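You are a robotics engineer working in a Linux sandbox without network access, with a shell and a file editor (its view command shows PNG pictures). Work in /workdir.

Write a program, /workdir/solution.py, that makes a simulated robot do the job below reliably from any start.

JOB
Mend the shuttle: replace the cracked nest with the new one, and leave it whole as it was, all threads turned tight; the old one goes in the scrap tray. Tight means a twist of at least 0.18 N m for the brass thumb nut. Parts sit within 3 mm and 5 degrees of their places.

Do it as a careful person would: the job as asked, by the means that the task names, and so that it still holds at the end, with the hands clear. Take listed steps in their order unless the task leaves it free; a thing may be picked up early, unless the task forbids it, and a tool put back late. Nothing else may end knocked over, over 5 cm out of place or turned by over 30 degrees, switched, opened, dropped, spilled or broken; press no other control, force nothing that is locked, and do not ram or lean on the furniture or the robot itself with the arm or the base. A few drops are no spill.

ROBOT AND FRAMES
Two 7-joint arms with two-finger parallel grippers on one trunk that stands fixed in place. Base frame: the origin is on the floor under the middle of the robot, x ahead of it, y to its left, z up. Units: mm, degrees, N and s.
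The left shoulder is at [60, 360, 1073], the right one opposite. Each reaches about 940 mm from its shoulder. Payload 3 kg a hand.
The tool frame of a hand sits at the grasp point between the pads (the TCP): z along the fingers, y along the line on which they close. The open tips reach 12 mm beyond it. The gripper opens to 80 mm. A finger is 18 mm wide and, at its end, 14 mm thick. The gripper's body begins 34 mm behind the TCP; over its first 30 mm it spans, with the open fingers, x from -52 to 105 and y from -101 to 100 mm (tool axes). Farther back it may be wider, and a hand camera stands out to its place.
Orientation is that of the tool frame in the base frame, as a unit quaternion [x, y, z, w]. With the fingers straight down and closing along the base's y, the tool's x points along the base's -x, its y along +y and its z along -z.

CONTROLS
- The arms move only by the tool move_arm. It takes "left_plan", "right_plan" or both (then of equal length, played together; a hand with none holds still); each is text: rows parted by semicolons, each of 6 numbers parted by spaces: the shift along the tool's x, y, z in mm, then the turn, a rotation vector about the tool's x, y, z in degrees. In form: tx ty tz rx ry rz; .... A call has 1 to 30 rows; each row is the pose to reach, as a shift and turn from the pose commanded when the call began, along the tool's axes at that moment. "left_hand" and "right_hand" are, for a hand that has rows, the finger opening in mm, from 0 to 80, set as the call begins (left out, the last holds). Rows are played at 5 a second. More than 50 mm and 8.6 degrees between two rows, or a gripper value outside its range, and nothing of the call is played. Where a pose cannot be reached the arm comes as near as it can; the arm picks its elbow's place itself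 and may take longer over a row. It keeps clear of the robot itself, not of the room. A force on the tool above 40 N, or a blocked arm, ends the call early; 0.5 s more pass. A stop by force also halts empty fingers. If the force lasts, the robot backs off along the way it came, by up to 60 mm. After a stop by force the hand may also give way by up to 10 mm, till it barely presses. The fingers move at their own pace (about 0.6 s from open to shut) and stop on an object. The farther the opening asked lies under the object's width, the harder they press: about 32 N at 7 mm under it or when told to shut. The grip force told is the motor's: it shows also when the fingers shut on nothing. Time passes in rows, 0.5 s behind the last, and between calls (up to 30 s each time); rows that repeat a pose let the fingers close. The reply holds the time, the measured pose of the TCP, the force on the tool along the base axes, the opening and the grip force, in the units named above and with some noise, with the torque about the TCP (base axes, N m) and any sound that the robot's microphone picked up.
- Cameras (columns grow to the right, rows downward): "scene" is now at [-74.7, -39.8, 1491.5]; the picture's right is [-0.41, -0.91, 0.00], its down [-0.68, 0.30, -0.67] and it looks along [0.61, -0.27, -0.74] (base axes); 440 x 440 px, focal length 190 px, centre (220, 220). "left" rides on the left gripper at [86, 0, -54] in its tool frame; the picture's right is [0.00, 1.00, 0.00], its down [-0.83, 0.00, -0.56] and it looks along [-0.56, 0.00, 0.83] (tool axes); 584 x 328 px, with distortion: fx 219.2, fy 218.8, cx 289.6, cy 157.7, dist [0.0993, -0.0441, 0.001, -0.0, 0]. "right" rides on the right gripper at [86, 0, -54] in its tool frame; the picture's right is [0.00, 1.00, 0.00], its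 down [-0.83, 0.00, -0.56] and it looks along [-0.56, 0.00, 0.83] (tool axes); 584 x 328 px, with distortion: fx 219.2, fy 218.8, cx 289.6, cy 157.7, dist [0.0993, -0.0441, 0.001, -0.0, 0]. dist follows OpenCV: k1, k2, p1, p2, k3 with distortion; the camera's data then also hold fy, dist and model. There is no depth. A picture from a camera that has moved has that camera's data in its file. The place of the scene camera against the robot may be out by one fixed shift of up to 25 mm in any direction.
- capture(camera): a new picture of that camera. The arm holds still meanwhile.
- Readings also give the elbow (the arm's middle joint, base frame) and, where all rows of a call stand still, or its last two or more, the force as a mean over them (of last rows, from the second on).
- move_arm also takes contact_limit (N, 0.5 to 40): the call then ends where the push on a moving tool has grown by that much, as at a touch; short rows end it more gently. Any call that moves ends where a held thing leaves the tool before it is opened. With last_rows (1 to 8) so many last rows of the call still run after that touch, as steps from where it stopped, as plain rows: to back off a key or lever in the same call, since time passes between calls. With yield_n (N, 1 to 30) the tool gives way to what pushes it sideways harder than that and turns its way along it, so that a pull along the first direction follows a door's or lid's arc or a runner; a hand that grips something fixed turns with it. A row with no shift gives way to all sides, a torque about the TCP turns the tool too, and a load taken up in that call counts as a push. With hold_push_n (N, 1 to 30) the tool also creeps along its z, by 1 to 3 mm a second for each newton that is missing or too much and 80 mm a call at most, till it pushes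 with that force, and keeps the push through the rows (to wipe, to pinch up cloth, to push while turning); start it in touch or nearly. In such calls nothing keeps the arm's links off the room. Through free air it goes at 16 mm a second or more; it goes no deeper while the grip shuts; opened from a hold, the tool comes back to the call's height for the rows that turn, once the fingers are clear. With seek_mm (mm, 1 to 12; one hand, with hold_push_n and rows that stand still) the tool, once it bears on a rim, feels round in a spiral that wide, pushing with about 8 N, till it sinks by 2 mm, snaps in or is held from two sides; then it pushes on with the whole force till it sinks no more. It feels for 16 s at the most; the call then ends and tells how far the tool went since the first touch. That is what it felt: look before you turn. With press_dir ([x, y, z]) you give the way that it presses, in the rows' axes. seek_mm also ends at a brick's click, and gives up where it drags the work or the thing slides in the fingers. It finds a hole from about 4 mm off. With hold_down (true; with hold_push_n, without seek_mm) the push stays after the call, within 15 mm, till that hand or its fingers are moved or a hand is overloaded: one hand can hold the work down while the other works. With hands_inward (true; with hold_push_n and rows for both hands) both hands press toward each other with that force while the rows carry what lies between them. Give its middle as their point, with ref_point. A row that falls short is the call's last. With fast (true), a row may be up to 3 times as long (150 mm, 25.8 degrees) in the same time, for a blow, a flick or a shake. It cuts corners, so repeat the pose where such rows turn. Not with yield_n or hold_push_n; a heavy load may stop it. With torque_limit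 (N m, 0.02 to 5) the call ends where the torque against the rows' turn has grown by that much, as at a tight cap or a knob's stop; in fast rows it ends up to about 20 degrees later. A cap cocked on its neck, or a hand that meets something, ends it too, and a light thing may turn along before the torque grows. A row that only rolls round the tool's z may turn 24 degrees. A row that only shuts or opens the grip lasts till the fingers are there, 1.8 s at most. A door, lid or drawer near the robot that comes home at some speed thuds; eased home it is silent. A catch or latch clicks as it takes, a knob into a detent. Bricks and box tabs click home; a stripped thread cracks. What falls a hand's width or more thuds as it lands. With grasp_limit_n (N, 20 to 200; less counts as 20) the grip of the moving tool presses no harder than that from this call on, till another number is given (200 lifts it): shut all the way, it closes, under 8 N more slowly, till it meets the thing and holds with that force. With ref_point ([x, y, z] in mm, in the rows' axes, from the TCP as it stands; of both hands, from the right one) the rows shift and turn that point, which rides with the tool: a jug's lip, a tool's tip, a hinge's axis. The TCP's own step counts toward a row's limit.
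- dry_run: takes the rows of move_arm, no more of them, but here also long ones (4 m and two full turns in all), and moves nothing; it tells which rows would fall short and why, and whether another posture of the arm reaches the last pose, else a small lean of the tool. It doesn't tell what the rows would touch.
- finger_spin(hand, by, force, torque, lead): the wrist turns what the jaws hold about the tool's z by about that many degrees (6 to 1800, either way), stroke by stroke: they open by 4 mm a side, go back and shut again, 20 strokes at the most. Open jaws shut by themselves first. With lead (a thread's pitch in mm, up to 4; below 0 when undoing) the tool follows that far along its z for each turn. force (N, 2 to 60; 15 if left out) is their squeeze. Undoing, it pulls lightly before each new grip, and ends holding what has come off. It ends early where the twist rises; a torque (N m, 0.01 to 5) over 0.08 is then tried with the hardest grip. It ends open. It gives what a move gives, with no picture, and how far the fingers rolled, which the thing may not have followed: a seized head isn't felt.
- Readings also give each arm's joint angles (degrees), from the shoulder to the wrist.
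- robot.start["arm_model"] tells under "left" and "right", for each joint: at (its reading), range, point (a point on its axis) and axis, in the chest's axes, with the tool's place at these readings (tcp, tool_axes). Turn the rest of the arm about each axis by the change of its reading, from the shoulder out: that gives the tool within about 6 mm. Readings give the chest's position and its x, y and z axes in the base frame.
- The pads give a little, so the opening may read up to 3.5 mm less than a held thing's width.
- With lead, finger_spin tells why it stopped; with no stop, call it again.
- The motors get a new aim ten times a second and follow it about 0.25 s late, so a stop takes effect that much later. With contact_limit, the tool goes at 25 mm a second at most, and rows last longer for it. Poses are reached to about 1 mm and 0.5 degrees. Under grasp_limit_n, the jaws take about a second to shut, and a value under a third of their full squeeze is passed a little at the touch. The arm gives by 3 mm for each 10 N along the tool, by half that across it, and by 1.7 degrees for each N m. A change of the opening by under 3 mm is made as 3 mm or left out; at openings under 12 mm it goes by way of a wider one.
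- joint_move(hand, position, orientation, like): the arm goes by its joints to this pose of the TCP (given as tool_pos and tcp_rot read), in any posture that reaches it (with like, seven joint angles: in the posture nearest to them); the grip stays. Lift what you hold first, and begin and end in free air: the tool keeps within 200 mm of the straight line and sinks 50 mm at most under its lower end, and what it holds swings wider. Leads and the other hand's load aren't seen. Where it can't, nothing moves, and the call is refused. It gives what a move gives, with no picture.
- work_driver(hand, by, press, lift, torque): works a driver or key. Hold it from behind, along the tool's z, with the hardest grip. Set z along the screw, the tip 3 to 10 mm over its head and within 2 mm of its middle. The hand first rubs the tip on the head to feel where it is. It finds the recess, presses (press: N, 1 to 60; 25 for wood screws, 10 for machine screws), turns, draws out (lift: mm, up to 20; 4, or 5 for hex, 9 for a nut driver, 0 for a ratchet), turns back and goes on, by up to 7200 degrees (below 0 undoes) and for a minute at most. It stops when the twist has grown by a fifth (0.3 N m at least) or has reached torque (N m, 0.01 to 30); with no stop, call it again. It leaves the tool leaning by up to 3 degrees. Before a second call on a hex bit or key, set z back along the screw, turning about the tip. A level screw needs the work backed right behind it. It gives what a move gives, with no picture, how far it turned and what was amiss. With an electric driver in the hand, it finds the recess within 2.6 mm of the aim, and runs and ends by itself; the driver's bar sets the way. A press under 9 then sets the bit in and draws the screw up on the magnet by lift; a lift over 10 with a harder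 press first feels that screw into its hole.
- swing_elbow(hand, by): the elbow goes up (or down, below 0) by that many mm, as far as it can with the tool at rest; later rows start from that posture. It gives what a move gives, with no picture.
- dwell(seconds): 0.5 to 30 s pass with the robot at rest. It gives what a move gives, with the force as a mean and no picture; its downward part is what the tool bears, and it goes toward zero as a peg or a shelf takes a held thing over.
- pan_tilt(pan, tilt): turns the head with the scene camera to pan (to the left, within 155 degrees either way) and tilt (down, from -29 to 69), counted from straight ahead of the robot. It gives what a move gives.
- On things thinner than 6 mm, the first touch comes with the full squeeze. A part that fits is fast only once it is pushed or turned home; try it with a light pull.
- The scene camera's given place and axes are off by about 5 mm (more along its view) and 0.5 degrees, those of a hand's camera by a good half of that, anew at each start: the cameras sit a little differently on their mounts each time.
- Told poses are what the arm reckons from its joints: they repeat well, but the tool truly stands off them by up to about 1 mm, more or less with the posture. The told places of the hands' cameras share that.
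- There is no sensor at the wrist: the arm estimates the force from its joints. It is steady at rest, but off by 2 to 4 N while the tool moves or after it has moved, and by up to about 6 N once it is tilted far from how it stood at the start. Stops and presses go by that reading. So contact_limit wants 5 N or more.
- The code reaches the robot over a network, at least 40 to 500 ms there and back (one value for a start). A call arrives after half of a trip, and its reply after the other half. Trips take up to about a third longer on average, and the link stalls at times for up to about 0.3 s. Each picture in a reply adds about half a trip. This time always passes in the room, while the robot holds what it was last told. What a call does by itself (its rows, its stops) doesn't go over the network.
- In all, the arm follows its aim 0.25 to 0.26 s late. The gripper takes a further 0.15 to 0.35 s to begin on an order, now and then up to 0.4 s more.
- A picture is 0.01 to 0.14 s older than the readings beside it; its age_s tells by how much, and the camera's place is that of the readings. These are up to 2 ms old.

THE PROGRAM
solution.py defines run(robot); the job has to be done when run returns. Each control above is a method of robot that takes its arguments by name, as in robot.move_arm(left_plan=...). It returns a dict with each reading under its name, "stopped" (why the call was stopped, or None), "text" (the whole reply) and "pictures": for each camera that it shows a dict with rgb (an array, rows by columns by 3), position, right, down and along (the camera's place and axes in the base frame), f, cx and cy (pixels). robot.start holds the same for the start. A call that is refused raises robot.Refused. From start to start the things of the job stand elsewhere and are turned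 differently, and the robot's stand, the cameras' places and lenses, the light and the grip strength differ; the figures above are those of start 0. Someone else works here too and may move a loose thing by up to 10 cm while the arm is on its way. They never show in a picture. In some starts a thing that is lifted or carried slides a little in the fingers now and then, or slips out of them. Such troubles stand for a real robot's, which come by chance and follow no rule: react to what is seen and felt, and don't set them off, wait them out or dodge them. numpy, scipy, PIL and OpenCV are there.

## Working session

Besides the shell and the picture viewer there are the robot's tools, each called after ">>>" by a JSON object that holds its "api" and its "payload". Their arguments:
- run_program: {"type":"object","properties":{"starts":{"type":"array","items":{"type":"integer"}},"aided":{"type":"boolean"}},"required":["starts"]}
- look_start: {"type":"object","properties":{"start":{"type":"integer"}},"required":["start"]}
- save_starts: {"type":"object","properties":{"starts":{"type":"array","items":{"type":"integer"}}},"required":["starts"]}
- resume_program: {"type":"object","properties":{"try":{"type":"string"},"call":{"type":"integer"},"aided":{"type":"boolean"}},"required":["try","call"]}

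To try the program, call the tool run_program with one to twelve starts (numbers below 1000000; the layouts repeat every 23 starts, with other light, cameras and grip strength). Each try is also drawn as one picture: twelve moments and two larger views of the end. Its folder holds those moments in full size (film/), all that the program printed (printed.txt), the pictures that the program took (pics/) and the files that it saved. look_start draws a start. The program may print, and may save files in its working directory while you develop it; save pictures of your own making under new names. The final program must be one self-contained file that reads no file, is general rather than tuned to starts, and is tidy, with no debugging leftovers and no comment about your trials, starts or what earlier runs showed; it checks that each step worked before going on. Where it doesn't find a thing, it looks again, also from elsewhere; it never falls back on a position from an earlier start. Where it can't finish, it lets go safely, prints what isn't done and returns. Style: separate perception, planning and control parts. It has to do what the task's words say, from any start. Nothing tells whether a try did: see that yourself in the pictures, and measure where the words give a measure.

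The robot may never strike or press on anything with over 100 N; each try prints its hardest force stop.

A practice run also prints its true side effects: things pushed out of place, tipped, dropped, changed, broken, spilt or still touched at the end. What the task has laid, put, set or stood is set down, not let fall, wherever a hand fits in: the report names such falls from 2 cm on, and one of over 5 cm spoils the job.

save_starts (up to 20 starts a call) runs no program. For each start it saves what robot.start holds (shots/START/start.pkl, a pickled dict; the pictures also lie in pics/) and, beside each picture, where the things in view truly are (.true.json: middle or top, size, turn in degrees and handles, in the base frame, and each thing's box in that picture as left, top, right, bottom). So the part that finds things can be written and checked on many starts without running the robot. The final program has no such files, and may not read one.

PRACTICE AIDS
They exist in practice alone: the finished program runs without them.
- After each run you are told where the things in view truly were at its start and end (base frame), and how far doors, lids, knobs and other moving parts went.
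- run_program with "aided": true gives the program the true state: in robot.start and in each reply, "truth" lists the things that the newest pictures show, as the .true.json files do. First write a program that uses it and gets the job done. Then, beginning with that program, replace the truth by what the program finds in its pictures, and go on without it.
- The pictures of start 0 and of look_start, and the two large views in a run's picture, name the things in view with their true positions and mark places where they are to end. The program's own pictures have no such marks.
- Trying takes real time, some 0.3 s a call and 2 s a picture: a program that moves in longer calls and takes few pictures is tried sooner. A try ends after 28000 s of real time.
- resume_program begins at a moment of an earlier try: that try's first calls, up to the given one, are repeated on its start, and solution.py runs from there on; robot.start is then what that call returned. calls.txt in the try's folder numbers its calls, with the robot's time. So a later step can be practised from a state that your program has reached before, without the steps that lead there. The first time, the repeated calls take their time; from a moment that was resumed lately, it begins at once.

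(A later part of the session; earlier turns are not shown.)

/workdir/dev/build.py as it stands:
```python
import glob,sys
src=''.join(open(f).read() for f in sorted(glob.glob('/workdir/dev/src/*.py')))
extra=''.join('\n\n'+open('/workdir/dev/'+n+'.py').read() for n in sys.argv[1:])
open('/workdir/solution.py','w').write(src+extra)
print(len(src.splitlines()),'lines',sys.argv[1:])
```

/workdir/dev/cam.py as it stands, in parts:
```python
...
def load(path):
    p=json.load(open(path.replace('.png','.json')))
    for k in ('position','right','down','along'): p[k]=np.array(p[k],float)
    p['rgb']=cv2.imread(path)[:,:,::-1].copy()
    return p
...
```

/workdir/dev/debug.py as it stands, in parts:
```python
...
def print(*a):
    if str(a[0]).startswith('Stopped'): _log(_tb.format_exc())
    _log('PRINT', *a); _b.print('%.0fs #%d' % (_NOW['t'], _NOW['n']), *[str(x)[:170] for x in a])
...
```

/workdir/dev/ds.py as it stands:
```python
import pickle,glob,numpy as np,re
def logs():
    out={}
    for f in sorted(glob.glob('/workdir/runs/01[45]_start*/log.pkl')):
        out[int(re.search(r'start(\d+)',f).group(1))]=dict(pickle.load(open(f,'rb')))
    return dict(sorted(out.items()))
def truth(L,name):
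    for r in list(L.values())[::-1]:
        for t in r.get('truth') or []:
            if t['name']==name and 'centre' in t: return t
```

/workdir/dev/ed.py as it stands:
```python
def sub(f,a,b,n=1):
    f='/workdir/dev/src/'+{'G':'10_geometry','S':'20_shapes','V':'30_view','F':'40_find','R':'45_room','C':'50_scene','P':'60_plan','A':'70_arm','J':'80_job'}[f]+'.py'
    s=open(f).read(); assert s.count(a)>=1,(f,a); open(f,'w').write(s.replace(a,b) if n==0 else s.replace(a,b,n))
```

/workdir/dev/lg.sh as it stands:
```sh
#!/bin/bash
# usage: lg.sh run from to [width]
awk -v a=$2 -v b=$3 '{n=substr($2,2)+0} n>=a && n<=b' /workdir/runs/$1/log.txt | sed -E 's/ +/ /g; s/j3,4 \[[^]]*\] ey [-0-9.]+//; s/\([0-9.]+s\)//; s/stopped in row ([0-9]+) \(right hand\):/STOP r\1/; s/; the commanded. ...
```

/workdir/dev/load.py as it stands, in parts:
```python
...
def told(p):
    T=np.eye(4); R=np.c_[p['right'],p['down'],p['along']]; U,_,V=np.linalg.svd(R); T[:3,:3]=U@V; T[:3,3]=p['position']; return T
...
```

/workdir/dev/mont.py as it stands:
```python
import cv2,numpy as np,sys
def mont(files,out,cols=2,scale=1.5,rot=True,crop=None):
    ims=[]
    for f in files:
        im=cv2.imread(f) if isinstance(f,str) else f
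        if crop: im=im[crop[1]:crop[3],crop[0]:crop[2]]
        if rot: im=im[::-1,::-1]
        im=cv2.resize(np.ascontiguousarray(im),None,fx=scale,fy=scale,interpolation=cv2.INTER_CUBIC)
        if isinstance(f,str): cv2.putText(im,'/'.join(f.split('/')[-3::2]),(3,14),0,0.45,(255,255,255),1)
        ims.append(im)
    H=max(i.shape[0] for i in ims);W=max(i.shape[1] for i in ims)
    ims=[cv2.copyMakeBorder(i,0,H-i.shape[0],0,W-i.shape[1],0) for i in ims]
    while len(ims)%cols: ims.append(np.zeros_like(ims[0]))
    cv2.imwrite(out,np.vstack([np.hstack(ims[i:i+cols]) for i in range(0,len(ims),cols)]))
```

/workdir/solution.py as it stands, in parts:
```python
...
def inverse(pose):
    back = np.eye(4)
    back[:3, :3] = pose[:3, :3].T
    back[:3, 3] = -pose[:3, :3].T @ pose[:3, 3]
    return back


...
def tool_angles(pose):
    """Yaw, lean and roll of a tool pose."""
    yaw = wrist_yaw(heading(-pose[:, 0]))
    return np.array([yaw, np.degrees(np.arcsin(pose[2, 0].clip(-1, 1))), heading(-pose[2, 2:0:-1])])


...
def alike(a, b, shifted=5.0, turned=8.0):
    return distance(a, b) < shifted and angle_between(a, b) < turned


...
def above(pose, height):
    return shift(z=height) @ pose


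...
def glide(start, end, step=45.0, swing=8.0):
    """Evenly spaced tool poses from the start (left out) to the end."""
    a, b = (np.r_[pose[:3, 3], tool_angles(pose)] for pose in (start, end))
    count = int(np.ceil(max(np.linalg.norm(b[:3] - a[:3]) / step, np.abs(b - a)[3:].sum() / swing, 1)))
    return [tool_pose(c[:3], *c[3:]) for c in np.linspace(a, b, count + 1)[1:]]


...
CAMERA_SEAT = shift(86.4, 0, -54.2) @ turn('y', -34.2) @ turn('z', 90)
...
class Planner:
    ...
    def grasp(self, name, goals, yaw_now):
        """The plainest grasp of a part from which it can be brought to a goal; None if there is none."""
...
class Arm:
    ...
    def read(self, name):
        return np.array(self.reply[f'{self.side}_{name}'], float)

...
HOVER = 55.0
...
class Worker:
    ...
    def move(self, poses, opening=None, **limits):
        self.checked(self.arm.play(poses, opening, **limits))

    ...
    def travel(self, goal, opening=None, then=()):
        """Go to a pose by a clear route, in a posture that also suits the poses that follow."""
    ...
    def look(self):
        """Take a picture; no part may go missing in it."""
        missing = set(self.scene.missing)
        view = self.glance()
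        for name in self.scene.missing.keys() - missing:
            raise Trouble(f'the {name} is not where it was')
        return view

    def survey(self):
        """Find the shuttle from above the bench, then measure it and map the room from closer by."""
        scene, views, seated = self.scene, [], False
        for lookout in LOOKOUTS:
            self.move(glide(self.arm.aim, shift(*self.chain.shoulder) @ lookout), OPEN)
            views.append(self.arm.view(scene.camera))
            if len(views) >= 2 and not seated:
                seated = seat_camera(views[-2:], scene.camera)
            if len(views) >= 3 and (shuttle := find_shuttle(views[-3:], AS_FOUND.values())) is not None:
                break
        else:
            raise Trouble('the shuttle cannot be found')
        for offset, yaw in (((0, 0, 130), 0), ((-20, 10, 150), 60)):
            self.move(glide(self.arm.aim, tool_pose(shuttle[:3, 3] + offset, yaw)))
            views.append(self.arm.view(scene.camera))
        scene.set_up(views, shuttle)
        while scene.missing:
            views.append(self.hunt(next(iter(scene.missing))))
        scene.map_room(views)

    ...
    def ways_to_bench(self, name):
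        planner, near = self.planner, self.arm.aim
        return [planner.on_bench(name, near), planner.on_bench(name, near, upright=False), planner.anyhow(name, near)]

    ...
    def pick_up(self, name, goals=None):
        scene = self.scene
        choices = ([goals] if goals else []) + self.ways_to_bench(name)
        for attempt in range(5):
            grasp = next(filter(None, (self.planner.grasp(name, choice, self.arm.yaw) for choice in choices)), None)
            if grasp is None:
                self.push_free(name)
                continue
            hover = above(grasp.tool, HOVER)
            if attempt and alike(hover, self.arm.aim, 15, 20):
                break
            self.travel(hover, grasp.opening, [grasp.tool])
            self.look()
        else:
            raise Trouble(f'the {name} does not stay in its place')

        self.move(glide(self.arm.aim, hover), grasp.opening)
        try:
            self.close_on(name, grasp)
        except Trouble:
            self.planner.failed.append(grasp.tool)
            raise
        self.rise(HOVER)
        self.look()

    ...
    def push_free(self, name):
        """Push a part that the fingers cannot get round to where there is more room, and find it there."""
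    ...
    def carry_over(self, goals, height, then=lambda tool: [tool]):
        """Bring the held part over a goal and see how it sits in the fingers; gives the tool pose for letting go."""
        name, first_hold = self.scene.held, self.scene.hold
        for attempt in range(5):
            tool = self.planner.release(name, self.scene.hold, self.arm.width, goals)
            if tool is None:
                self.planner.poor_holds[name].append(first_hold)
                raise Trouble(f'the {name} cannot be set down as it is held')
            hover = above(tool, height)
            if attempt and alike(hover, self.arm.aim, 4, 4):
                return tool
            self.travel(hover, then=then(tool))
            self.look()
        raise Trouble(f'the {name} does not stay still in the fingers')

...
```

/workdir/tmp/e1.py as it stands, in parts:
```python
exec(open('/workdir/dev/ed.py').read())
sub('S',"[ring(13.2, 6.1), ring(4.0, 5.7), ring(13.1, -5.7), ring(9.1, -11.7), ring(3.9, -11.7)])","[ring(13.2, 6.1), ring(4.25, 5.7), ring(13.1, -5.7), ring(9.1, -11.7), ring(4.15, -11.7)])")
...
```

```bash
cd /workdir; md5sum solution.py tmp/final_v1.py; cat runs/052_start219/printed.txt; sed -n 95,150p runs/052_start219/calls.txt | tr '\n' ';'; echo; python - <<'E'
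import glob,json,numpy as np
exec(open('/workdir/dev/load.py').read())
for f in sorted(glob.glob('/workdir/runs/052_start219/pics/*_right.json')):
    j=json.load(open(f)); t=told(j)@inverse(CAMERA_SEAT)
    print(f.split('/')[-1],t[:3,3].round(),tool_angles(t).round())
E
```

```text
c6eb818235d945c3fdca07506d19d05b  solution.py
c6eb818235d945c3fdca07506d19d05b  tmp/final_v1.py
Trouble: the old nest does not stay in its place
Trouble: the old nest does not stay in its place
The shuttle is mended.
95 219.7 s move_arm;96 220.8 s move_arm;97 224.4 s move_arm;98 226.3 s move_arm;99 229.4 s move_arm;100 232.0 s move_arm;101 233.3 s move_arm;102 233.8 s capture;103 237.4 s move_arm;104 237.9 s capture;105 239.8 s move_arm;106 243.8 s move_arm;107 245.3 s move_arm;108 248.5 s move_arm;109 249.0 s capture;110 254.8 s joint_move;111 258.4 s move_arm;112 258.9 s capture;113 264.1 s move_arm;114 264.5 s capture;115 271.3 s move_arm;116 271.8 s capture;117 277.2 s move_arm;118 277.7 s capture;119 283.8 s move_arm;120 284.2 s capture;121 291.7 s move_arm;122 292.2 s capture;123 296.6 s move_arm;124 297.1 s capture;125 305.0 s move_arm;126 305.6 s capture;127 310.8 s move_arm;128 311.2 s capture;129 319.7 s move_arm;130 320.1 s capture;131 325.8 s move_arm;132 326.3 s capture;133 334.6 s move_arm;134 335.2 s capture;135 340.8 s move_arm;136 341.3 s capture;137 347.0 s move_arm;138 347.4 s capture;139 351.8 s move_arm;140 355.0 s move_arm;141 355.5 s capture;142 357.7 s move_arm;143 360.8 s move_arm;144 361.3 s capture;145 363.8 s move_arm;146 368.3 s move_arm;147 368.8 s capture;148 370.8 s move_arm;149 375.3 s move_arm;150 376.7 s move_arm;
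000_right.json [ 424. -372. 1008.] [ 0. -0. -0.]
003_right.json [ 640. -170. 1003.] [ 0. -0. -0.]
006_right.json [ 640. -371. 1002.] [ 0. -0. -0.]
008_right.json [ 741. -270.  952.] [-0. 10.  0.]
011_right.json [ 770. -246.  850.] [ 0.  0. -0.]
013_right.json [ 750. -236.  871.] [60.  0.  0.]
019_right.json [ 770. -283.  811.] [-100.   -0.   -0.]
069_right.json [ 770. -283.  796.] [121.   0.   0.]
073_right.json [ 655. -274.  784.] [121.  -0.  -0.]
079_right.json [ 655. -275.  793.] [121.  -1.  -0.]
083_right.json [ 770. -207.  810.] [-100.   -0.    0.]
129_right.json [ 770. -207.  795.] [120.   0.   0.]
131_right.json [ 638. -186.  784.] [150.  -0.   0.]
137_right.json [ 638. -185.  791.] [150.  -0.   0.]
141_right.json [ 770. -269.  805.] [ 90. -20.   0.]
143_right.json [ 770. -245.  807.] [90. 20. -0.]
145_right.json [ 770. -269.  805.] [ 90. -20.   0.]
148_right.json [ 770. -245.  808.] [90. 20.  0.]
150_right.json [ 771. -269.  805.] [ 90. -10.  -0.]
152_right.json [ 770. -269.  805.] [ 90. -20.   0.]
155_right.json [ 770. -244.  808.] [90. 20. -0.]
157_right.json [ 770. -269.  805.] [ 90. -20.   0.]
160_right.json [ 770. -245.  807.] [90. 20.  0.]
162_right.json [ 770. -269.  805.] [ 90. -20.   0.]
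164_right.json [ 770. -245.  807.] [90. 20. -0.]
167_right.json [ 770. -269.  805.] [ 90. -20.   0.]
169_right.json [ 770. -245.  807.] [90. 20.  0.]
171_right.json [ 770. -269.  804.] [ 90. -10.  -0.]
175_right.json [ 771. -269.  749.] [ 90. -10.   0.]
178_right.json [ 770. -269.  804.] [ 90. -10.   0.]
181_right.json [809. -40. 790.] [-11. -10.   0.]
187_right.json [811. -41. 796.] [-11. -10.  -0.]
190_right.json [ 685. -404.  790.] [-26.  -0.   0.]
193_right.json [ 685. -405.  735.] [-26.   0.  -0.]
197_right.json [ 685. -405.  790.] [-26.   0.  -0.]
201_right.json [ 770. -245.  806.] [90.  0.  0.]
203_right.json [ 769. -245.  788.] [90.  0. -0.]
209_right.json [ 770. -244.  802.] [90.  0. -0.]
211_right.json [ 656. -274.  790.] [90.  0. -0.]
214_right.json [ 655. -275.  735.] [90.  0.  0.]
217_right.json [ 655. -275.  789.] [90.  0. -0.]
220_right.json [ 769. -284.  788.] [120.  -0.   0.]
272_right.json [ 770. -283.  815.] [55.  0.  0.]
274_right.json [ 637. -186.  789.] [60. -0.  0.]
277_right.json [ 637. -186.  735.] [60.  0.  0.]
280_right.json [ 637. -186.  790.] [60.  0.  0.]
282_right.json [ 770. -208.  789.] [120.  -0.   0.]
333_right.json [ 771. -207.  815.] [58. -0. -0.]
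335_right.json [793. -45. 870.] [ 0.  0. -0.]
337_right.json [ 755. -245.  840.] [ 0. -0.  0.]
```

```bash
cd /workdir; dev/lg.sh 049_start171 250 272 200 | sed 's/ ERR.*//' | cut -c1-170 | head -60; grep -l 'does not stay' runs/0[3-5]*/printed.txt | xargs grep -c 'does not stay'
```

```text
 614.9 #250 m2 contact_limit=8 -> [ 667.5 -196.5 737.7] [ 59.7 -30. -0. ] w 38.6 g 0.0 F [0.5, 0.4, 0.3] Tz -0.13  stops so far: 1, the hardest at 40 N
 614.9 #251 . observe brass 0.87  
 617.0 #252 m2 hand=0.0 -> [ 667.4 -196.2 737.8] [ 60.1 -29.9 0. ] w 26.7 g 40.2 F [0.4, -0.2, 1.1] Tz -0.15  stops so far: 1, the hardest at 40 N
 620.0 #253 m2 contact_limit=15 -> [ 667.5 -196.1 792.2] [ 60.1 -29.9 0. ] w 26.7 g 39.8 F [0.9, -1.0, -0.5] Tz -0.18  stops so far: 1, the hardest at 40 N
 620.0 #254 . in_hand 0.85 [ 6.3 -0.1 9.2] axis [28.8 0.1 49.6] 
 620.0 #254 . observe  
 620.0 #254 SET_ASIDE
 620.0 #254 SET_DOWN
 624.5 #255 m14 -> [ 647.3 -251.7 785.8] [30.2 39.8 0. ] w 26.7 g 39.9 F [1.2, 3.3, 0.6] Tz 0.06  stops so far: 1, the hardest at 40 N
 624.5 #256 . in_hand 0.86 [ 6.2 -0.1 9.4] axis [28.8 -0. 49.6] 
 624.5 #256 . observe  
 630.3 #257 m20 -> [ 648.3 -261.9 786.4] [-29.5 39.7 -0.3] w 26.6 g 39.7 F [3.1, 2.2, 1.2] Tz -0.01  stops so far: 1, the hardest at 40 N
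 631.3 #258 m1 -> [ 647.2 -262.1 786.3] [-30. 39.8 -0.3] w 26.6 g 40.3 F [2.3, 2.5, 1.2] Tz 0.02  stops so far: 1, the hardest at 40 N
 631.3 #259 . in_hand 0.90 [6. 0. 9.6] axis [28.8 0.1 49.5] 
 631.3 #259 . observe  
 634.9 #260 m9 -> [ 647.3 -251.5 786.3] [30.1 40.1 -0.2] w 26.6 g 40.0 F [1.1, 2.1, -0.6] Tz -0.04  stops so far: 1, the hardest at 40 N
 634.9 #261 . in_hand 0.88 [6.2 0. 9.5] axis [28.9 -0.1 49.5] 
 634.9 #261 . observe  
 640.9 #262 m20 -> [ 647.4 -262.6 786.4] [-29.8 39.3 -0.2] w 26.6 g 40.4 F [3.0, 1.8, -0.7] Tz 0.01  stops so far: 1, the hardest at 40 N
 641.9 #263 m1 -> [ 647.5 -262.8 786.1] [-29.9 39.9 -0.1] w 26.6 g 40.0 F [1.9, 0.6, -0.9] Tz -0.08  stops so far: 1, the hardest at 40 N
 641.9 #264 . in_hand 0.90 [6. 0. 9.6] axis [28.9 0.1 49.5] 
 641.9 #264 . observe  
 645.6 #265 m9 -> [ 647.1 -250.9 786.5] [29.7 39.7 0.2] w 26.6 g 39.6 F [0.3, 2.2, -0.7] Tz -0.01  stops so far: 1, the hardest at 40 N
 645.6 #266 . in_hand 0.89 [ 5.7 -0. 9.8] axis [28.8 0.2 49.5] 
 645.6 #266 . observe  
 645.6 #266 PRINT Trouble: the second nut does not stay still in the fingers
 645.6 #266 BACK_OFF
 648.7 #267 m7 contact_limit=12 -> [ 646.5 -251.2 800.9] [29.6 39.7 0.3] w 26.6 g 39.9 F [-0.1, 3.5, -1.1] Tz -0.03  stops so far: 1, the hardest at 40 N
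 648.7 #267 START_THREAD second nut
 648.7 #267 SET_ASIDE
 648.7 #267 SET_DOWN
 650.1 #268 m2 -> [ 647.2 -251.8 786.6] [29.6 39.7 0.3] w 26.6 g 40.0 F [0.4, 4.4, 0.0] Tz 0.09  stops so far: 1, the hardest at 40 N
 650.1 #269 . in_hand 0.89 [ 5.8 -0.1 9.8] axis [28.9 0.1 49.5] 
 650.1 #269 . observe  
 652.1 #270 m1 -> [ 647.1 -251.8 786.7] [29.6 39.8 0.2] w 26.6 g 40.0 F [0.5, 4.4, 0.0] Tz 0.09  stops so far: 1, the hardest at 40 N
 656.0 #271 m16 contact_limit=6 -> [ 647.5 -251.4 739.1] [29.6 39.8 0.2] w 26.6 g 39.7 F [0.9, 1.8, 0.6] Tz 0.04  stops so far: 1, the hardest at 40 N | STOP r8 the force
 656.0 #271 . touch_down 0.3 
 657.4 #272 m1 hand=38.6 -> [ 647.5 -251.4 739.1] [29.6 39.8 0.2] w 38.6 g 0.0 F [1.0, 2.1, 0.4] Tz 0.04  stops so far: 1, the hardest at 40 N
runs/049_start171/printed.txt:1
runs/052_start219/printed.txt:2
```

```bash
cd /workdir; python - <<'E'
exec(open('/workdir/dev/ed.py').read())
sub('J','''    def survey(self):
''','''    def revisit(self, tool, seen_from, near, opening=None, then=()):
        """Go to a pose and look, unless the hand has looked from near it before; gives whether it has."""
        seen = any(alike(tool, earlier, *near) for earlier in seen_from)
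        if not (seen and alike(tool, self.arm.aim, *near)):
            self.travel(tool, opening, then)
        if not seen:
            self.look()
            seen_from.append(tool)
        return seen

    def survey(self):
''')
sub('J','''        scene = self.scene
        choices = ([goals] if goals else []) + self.ways_to_bench(name)
        for attempt in range(5):
''','''        choices, seen_from = ([goals] if goals else []) + self.ways_to_bench(name), []
        for _ in range(5):
''')
sub('J','''                self.push_free(name)
                continue
            hover = above(grasp.tool, HOVER)
            if attempt and alike(hover, self.arm.aim, 15, 20):
                break
            self.travel(hover, grasp.opening, [grasp.tool])
            self.look()
        else:
''','''                self.push_free(name)
            elif self.revisit(above(grasp.tool, HOVER), seen_from, (15, 20), grasp.opening, [grasp.tool]):
                break
        else:
''')
sub('J','''        self.move(glide(self.arm.aim, hover), grasp.opening)
''','''        self.move(glide(self.arm.aim, above(grasp.tool, HOVER)), grasp.opening)
''')
sub('J','''        name, first_hold = self.scene.held, self.scene.hold
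        for attempt in range(5):
''','''        name, first_hold, seen_from = self.scene.held, self.scene.hold, []
        for _ in range(5):
''')
sub('J','''            hover = above(tool, height)
            if attempt and alike(hover, self.arm.aim, 4, 4):
                return tool
            self.travel(hover, then=then(tool))
            self.look()
''','''            if self.revisit(above(tool, height), seen_from, (4, 4), then=then(tool)):
                return tool
''')
E
awk 'length>120' dev/src/*.py; python dev/build.py; diff tmp/final_v1.py solution.py; python - <<'E'
import ast,builtins,symtable
src=open('/workdir/solution.py').read(); top=symtable.symtable(src,'s','exec')
G={s.get_name() for s in top.get_symbols() if s.is_assigned() or s.is_imported() or s.is_namespace()}|set(dir(builtins))
used=set()
def walk(t):
    for s in t.get_symbols():
        if s.is_global() and s.is_referenced():
            used.add(s.get_name())
            if s.get_name() not in G: print('undefined',t.get_name(),s.get_name())
    for c in t.get_children(): walk(c)
walk(top)
print('unused globals',sorted(G-set(dir(builtins))-used))
tree=ast.parse(src); attrs={n.attr for n in ast.walk(tree) if isinstance(n,ast.Attribute)}
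for c in ast.walk(tree):
    if isinstance(c,ast.ClassDef):
        for f in c.body:
            if isinstance(f,ast.FunctionDef) and f.name not in attrs and not f.name.startswith('__'): print('unused method',c.name,f.name)
    if isinstance(c,ast.FunctionDef):
        st={n.id for n in ast.walk(c) if isinstance(n,ast.Name) and isinstance(n.ctx,ast.Store)}; ld={n.id for n in ast.walk(c) if isinstance(n,ast.Name) and isinstance(n.ctx,ast.Load)}
        if st-ld-{'_'}: print('unused local',c.name,st-ld-{'_'})
E
python dev/build.py debug inject
```

```text
2067 lines []
1624a1625,1634
>     def revisit(self, tool, seen_from, near, opening=None, then=()):
>         """Go to a pose and look, unless the hand has looked from near it before; gives whether it has."""
>         seen = any(alike(tool, earlier, *near) for earlier in seen_from)
>         if not (seen and alike(tool, self.arm.aim, *near)):
>             self.travel(tool, opening, then)
>         if not seen:
>             self.look()
>             seen_from.append(tool)
>         return seen
> 
1690,1692c1700,1701
<         scene = self.scene
<         choices = ([goals] if goals else []) + self.ways_to_bench(name)
<         for attempt in range(5):
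---
>         choices, seen_from = ([goals] if goals else []) + self.ways_to_bench(name), []
>         for _ in range(5):
1696,1698c1705
<                 continue
<             hover = above(grasp.tool, HOVER)
<             if attempt and alike(hover, self.arm.aim, 15, 20):
---
>             elif self.revisit(above(grasp.tool, HOVER), seen_from, (15, 20), grasp.opening, [grasp.tool]):
1700,1701d1706
<             self.travel(hover, grasp.opening, [grasp.tool])
<             self.look()
1705c1710
<         self.move(glide(self.arm.aim, hover), grasp.opening)
---
>         self.move(glide(self.arm.aim, above(grasp.tool, HOVER)), grasp.opening)
1749,1750c1754,1755
<         name, first_hold = self.scene.held, self.scene.hold
<         for attempt in range(5):
---
>         name, first_hold, seen_from = self.scene.held, self.scene.hold, []
>         for _ in range(5):
1755,1756c1760
<             hover = above(tool, height)
<             if attempt and alike(hover, self.arm.aim, 4, 4):
---
>             if self.revisit(above(tool, height), seen_from, (4, 4), then=then(tool)):
1758,1759d1761
<             self.travel(hover, then=then(tool))
<             self.look()
unused globals ['NUT_DROP', 'run']
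2067 lines ['debug', 'inject']
```

>>> {"api": "run_program", "payload": {"starts": [219,171,242,185], "aided": true}}

```text
start 219: the program ran to its end; ended at 832 s after 367 calls; force stops 1, the hardest at 40 N; side effects: none; picture: runs/053_start219/film.png
truly, at the start (base frame, mm): new nest middle [684.0, -404.0, 732.0], turned 154.0 degrees; brass thumb nut middle [770.0, -207.0, 765.0], turned -90.0 degrees; brass thumb nut middle [770.0, -283.0, 765.0], turned -90.0 degrees; cracked nest middle [770.0, -245.0, 744.0], turned -90.0 degrees; scrap tray top [845.0, -47.0, 724.0], turned -101.0 degrees; white plug middle [605.0, 142.0, 726.0], turned 180.0 degrees; white plug middle [651.0, 142.0, 726.0], turned -180.0 degrees; white test lead middle [628.0, 259.0, 722.0]; power lever middle [772.0, 257.0, 811.0], turned to -22.0 degrees (shut -22.0, open 22.0); green test lead middle [791.0, 106.0, 722.0]; scrap tray middle [845.0, -47.0, 740.0], turned -101.0 degrees
truly, at the end (base frame, mm): new nest middle [770.0, -245.0, 744.0], turned -90.0 degrees; brass thumb nut middle [770.0, -207.0, 765.0], turned 95.0 degrees; brass thumb nut middle [770.0, -283.0, 765.0], turned 19.0 degrees; cracked nest middle [847.0, -48.0, 736.0], turned 169.0 degrees; scrap tray top [845.0, -47.0, 724.0], turned -101.0 degrees; scrap tray middle [845.0, -47.0, 740.0], turned -101.0 degrees; white test lead middle [628.0, 259.0, 722.0]; white plug middle [605.0, 142.0, 726.0], turned 180.0 degrees; power lever middle [772.0, 257.0, 811.0], turned to -22.0 degrees (shut -22.0, open 22.0); white plug middle [651.0, 142.0, 726.0], turned -180.0 degrees; green test lead middle [791.0, 106.0, 722.0]
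truly, parts that move: power lever turns from -22 (shut) to 22 (open) degrees: -22 at the start, -22 to -22 on the way, -22 at the end
129s #59 Trouble: the first nut slipped out of the fingers
144s #66 Trouble: the hand met something on its way down to the first nut
330s #147 Trouble: the old nest slipped out of the fingers
507s #220 Trouble: the new nest slipped out of the fingers
521s #227 Trouble: the hand met something on its way down to the new nest
832s #367 The shuttle is mended.

start 171: the program ran to its end; ended at 909 s after 388 calls; force stops 0; side effects: none; picture: runs/053_start171/film.png
truly, at the start (base frame, mm): new nest middle [657.0, -432.0, 732.0], turned -16.0 degrees; brass thumb nut middle [770.0, -207.0, 765.0], turned -90.0 degrees; brass thumb nut middle [770.0, -283.0, 765.0], turned -90.0 degrees; cracked nest middle [770.0, -245.0, 744.0], turned -90.0 degrees; scrap tray top [813.0, -40.0, 724.0], turned -112.0 degrees; power lever middle [772.0, 257.0, 811.0], turned to -22.0 degrees (shut -22.0, open 22.0); white plug middle [651.0, 142.0, 726.0], turned -180.0 degrees; white plug middle [605.0, 142.0, 726.0], turned 180.0 degrees; green test lead middle [791.0, 106.0, 722.0]; white test lead middle [628.0, 259.0, 722.0]; scrap tray middle [813.0, -40.0, 740.0], turned -112.0 degrees; green plug middle [908.0, 129.0, 726.0], turned -90.0 degrees; green plug middle [908.0, 83.0, 726.0], turned -90.0 degrees
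truly, at the end (base frame, mm): new nest middle [770.0, -245.0, 744.0], turned 90.0 degrees; brass thumb nut middle [770.0, -207.0, 765.0], turned -111.0 degrees; brass thumb nut middle [770.0, -283.0, 765.0], turned 16.0 degrees; cracked nest middle [802.0, -35.0, 736.0], turned 158.0 degrees; scrap tray top [813.0, -40.0, 724.0], turned -112.0 degrees; scrap tray middle [813.0, -40.0, 740.0], turned -112.0 degrees; white test lead middle [628.0, 259.0, 722.0]; white plug middle [605.0, 142.0, 726.0], turned 180.0 degrees; power lever middle [772.0, 257.0, 811.0], turned to -22.0 degrees (shut -22.0, open 22.0); white plug middle [651.0, 142.0, 726.0], turned -180.0 degrees; green test lead middle [791.0, 106.0, 722.0]
truly, parts that move: power lever turns from -22 (shut) to 22 (open) degrees: -22 at the start, -22 to -22 on the way, -22 at the end
220s #105 Trouble: the second nut slipped out of the fingers
266s #128 Trouble: the old nest slipped out of the fingers
351s #172 Trouble: the new nest slipped out of the fingers
376s #181 Trouble: there seems to be no room to grasp the first nut
398s #183 Trouble: there seems to be no room to grasp the first nut
909s #388 The shuttle is mended.

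start 242: the program ran to its end; ended at 882 s after 440 calls; force stops 1, the hardest at 40 N; side effects: none; picture: runs/053_start242/film.png
truly, at the start (base frame, mm): new nest middle [684.0, -404.0, 732.0], turned 154.0 degrees; brass thumb nut middle [770.0, -207.0, 765.0], turned -90.0 degrees; brass thumb nut middle [770.0, -283.0, 765.0], turned -90.0 degrees; cracked nest middle [770.0, -245.0, 744.0], turned -90.0 degrees; scrap tray top [845.0, -47.0, 724.0], turned -101.0 degrees; white plug middle [605.0, 142.0, 726.0], turned 180.0 degrees; white plug middle [651.0, 142.0, 726.0], turned -180.0 degrees; white test lead middle [628.0, 259.0, 722.0]; power lever middle [772.0, 257.0, 811.0], turned to -22.0 degrees (shut -22.0, open 22.0); green test lead middle [791.0, 106.0, 722.0]
truly, at the end (base frame, mm): new nest middle [770.0, -245.0, 744.0], turned -90.0 degrees; brass thumb nut middle [770.0, -207.0, 765.0], turned 70.0 degrees; brass thumb nut middle [770.0, -283.0, 765.0], turned 65.0 degrees; cracked nest middle [846.0, -48.0, 736.0], turned 169.0 degrees; scrap tray top [845.0, -47.0, 724.0], turned -101.0 degrees; white test lead middle [628.0, 259.0, 722.0]; scrap tray middle [845.0, -47.0, 740.0], turned -101.0 degrees; white plug middle [605.0, 142.0, 726.0], turned 180.0 degrees; power lever middle [772.0, 257.0, 811.0], turned to -22.0 degrees (shut -22.0, open 22.0); white plug middle [651.0, 142.0, 726.0], turned -180.0 degrees; green test lead middle [791.0, 106.0, 722.0]
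truly, parts that move: power lever turns from -22 (shut) to 22 (open) degrees: -22 at the start, -22 to -22 on the way, -22 at the end
102s #56 Trouble: the first nut slipped out of the fingers
247s #127 Trouble: the old nest slipped out of the fingers
322s #168 Trouble: the new nest slipped out of the fingers
415s #201 Trouble: the new nest is not where it was
719s #353 Trouble: the second nut slipped out of the fingers
882s #440 The shuttle is mended.

start 185: the program ran to its end; ended at 783 s after 411 calls; force stops 0; side effects: none; picture: runs/053_start185/film.png
truly, at the start (base frame, mm): new nest middle [824.0, -380.0, 732.0], turned 61.0 degrees; brass thumb nut middle [770.0, -207.0, 765.0], turned -90.0 degrees; brass thumb nut middle [770.0, -283.0, 765.0], turned -90.0 degrees; cracked nest middle [770.0, -245.0, 744.0], turned -90.0 degrees; scrap tray top [695.0, -41.0, 724.0], turned -89.0 degrees; white plug middle [605.0, 142.0, 726.0], turned 180.0 degrees; white plug middle [651.0, 142.0, 726.0], turned -180.0 degrees; scrap tray middle [695.0, -41.0, 740.0], turned -89.0 degrees; white test lead middle [628.0, 259.0, 722.0]; green test lead middle [791.0, 106.0, 722.0]
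truly, at the end (base frame, mm): new nest middle [770.0, -245.0, 744.0], turned -90.0 degrees; brass thumb nut middle [770.0, -207.0, 765.0], turned -161.0 degrees; brass thumb nut middle [770.0, -283.0, 765.0], turned 27.0 degrees; cracked nest middle [694.0, -40.0, 736.0], turned 166.0 degrees; scrap tray top [695.0, -41.0, 724.0], turned -89.0 degrees; scrap tray middle [695.0, -41.0, 740.0], turned -89.0 degrees; white test lead middle [628.0, 259.0, 722.0]; power lever middle [772.0, 257.0, 811.0], turned to -22.0 degrees (shut -22.0, open 22.0); white plug middle [605.0, 142.0, 726.0], turned 180.0 degrees; white plug middle [651.0, 142.0, 726.0], turned -180.0 degrees; green test lead middle [791.0, 106.0, 722.0]
truly, parts that move: power lever turns from -22 (shut) to 22 (open) degrees: -22 at the start, -22 to -22 on the way, -22 at the end
220s #123 Trouble: the old nest slipped out of the fingers
293s #164 Trouble: the new nest slipped out of the fingers
421s #215 Trouble: the new nest slipped out of the fingers
648s #339 Trouble: the second nut slipped out of the fingers
660s #347 Trouble: the second nut has moved
670s #355 Trouble: stopped in row 1 (right hand): the force on the tool changed by as much as was asked; the commanded pose now lies on the row's line, as far along as the tool got
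783s #411 The shuttle is mended.
```

```bash
cd /workdir; grep -h '\. grasp old nest' runs/053_start219/log.txt | head -5 | cut -c1-120; echo; for s in 219 171 242 185; do echo "start $s"; grep 'torque_limit=0.2' runs/053_start$s/log.txt | sed -E 's/.*#([0-9]+).*\] \[([^]]*)\] w .* Tz ([-0-9.]+).*ey [-0-9.]+ ?(.{0,70}).*/  #\1 Tz \3 \4/' | tail -5; done; python dev/build.py; cp solution.py tmp/final_v2.py; md5sum solution.py; grep -n 'open(\|pickle\|truth\|_log\|INJECT' solution.py; python -c "print([(n,n%23) for n in range(300,324)])"
```

```text
 287.4 #132    . grasp old nest [ 769.5 -268.9  749.4] [ 89.9 -10.   -0. ] off [-22.6  -0.   10.1] op 57 (4.1s)
 295.4 #134    . grasp old nest [ 769.6 -268.4  749.3] [ 89.9 -20.   -0. ] off [-20.5   0.   13.8] op 57 (7.2s)
 429.6 #189    . grasp old nest [ 624.6 -256.6  737.6] [ 38.5 -20.   -0. ] off [-31.8   0.   18. ] op 57 (8.5s)
 443.0 #191    . grasp old nest [ 624.8 -256.1  737.6] [ 38.6 -20.   -0. ] off [-31.8   0.   18. ] op 57 (7.1s)

start 219
  #297 Tz -0.18 stops so far: 1, the hardest at 40 N | stopped in row 3 (right hand): 
  #303 Tz -0.15 stops so far: 1, the hardest at 40 N | stopped in row 5 (right hand): 
  #353 Tz 0.22 stops so far: 1, the hardest at 40 N | stopped in row 2 (right hand): 
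  #359 Tz -0.05 stops so far: 1, the hardest at 40 N | stopped in row 2 (right hand): 
start 171
  #304 Tz -0.5 stopped in row 2 (right hand): the torque grew by the amount asked; th
  #310 Tz -0.34 stopped in row 2 (right hand): the torque grew by the amount asked; th
  #374 Tz -0.3 stopped in row 3 (right hand): the torque grew by the amount asked; th
  #380 Tz -0.46 stopped in row 2 (right hand): the torque grew by the amount asked; th
start 242
  #331 Tz 0.02 stops so far: 1, the hardest at 40 N | stopped in row 4 (right hand): 
  #337 Tz -0.19 stops so far: 1, the hardest at 40 N | stopped in row 4 (right hand): 
  #426 Tz 0.12 stops so far: 1, the hardest at 40 N | stopped in row 2 (right hand): 
  #432 Tz -0.08 stops so far: 1, the hardest at 40 N | stopped in row 3 (right hand): 
start 185
  #302 Tz -0.02 
  #317 Tz 0.0 stopped in row 3 (right hand): the torque grew by the amount asked; th
  #323 Tz -0.08 stopped in row 2 (right hand): the torque grew by the amount asked; th
  #397 Tz -0.12 stopped in row 3 (right hand): the torque grew by the amount asked; th
  #403 Tz 0.17 stopped in row 5 (right hand): the torque grew by the amount asked; th
2067 lines []
fe2f2ee7f832b80f308cce44b032651c  solution.py
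[(300, 1), (301, 2), (302, 3), (303, 4), (304, 5), (305, 6), (306, 7), (307, 8), (308, 9), (309, 10), (310, 11), (311, 12), (312, 13), (313, 14), (314, 15), (315, 16), (316, 17), (317, 18), (318, 19), (319, 20), (320, 21), (321, 22), (322, 0), (323, 1)]
```

```bash
cd /workdir; md5sum solution.py tmp/final_v2.py; wc -l solution.py; python -m py_compile solution.py && echo ok
```

```text
fe2f2ee7f832b80f308cce44b032651c  solution.py
fe2f2ee7f832b80f308cce44b032651c  tmp/final_v2.py
2067 solution.py
ok
```

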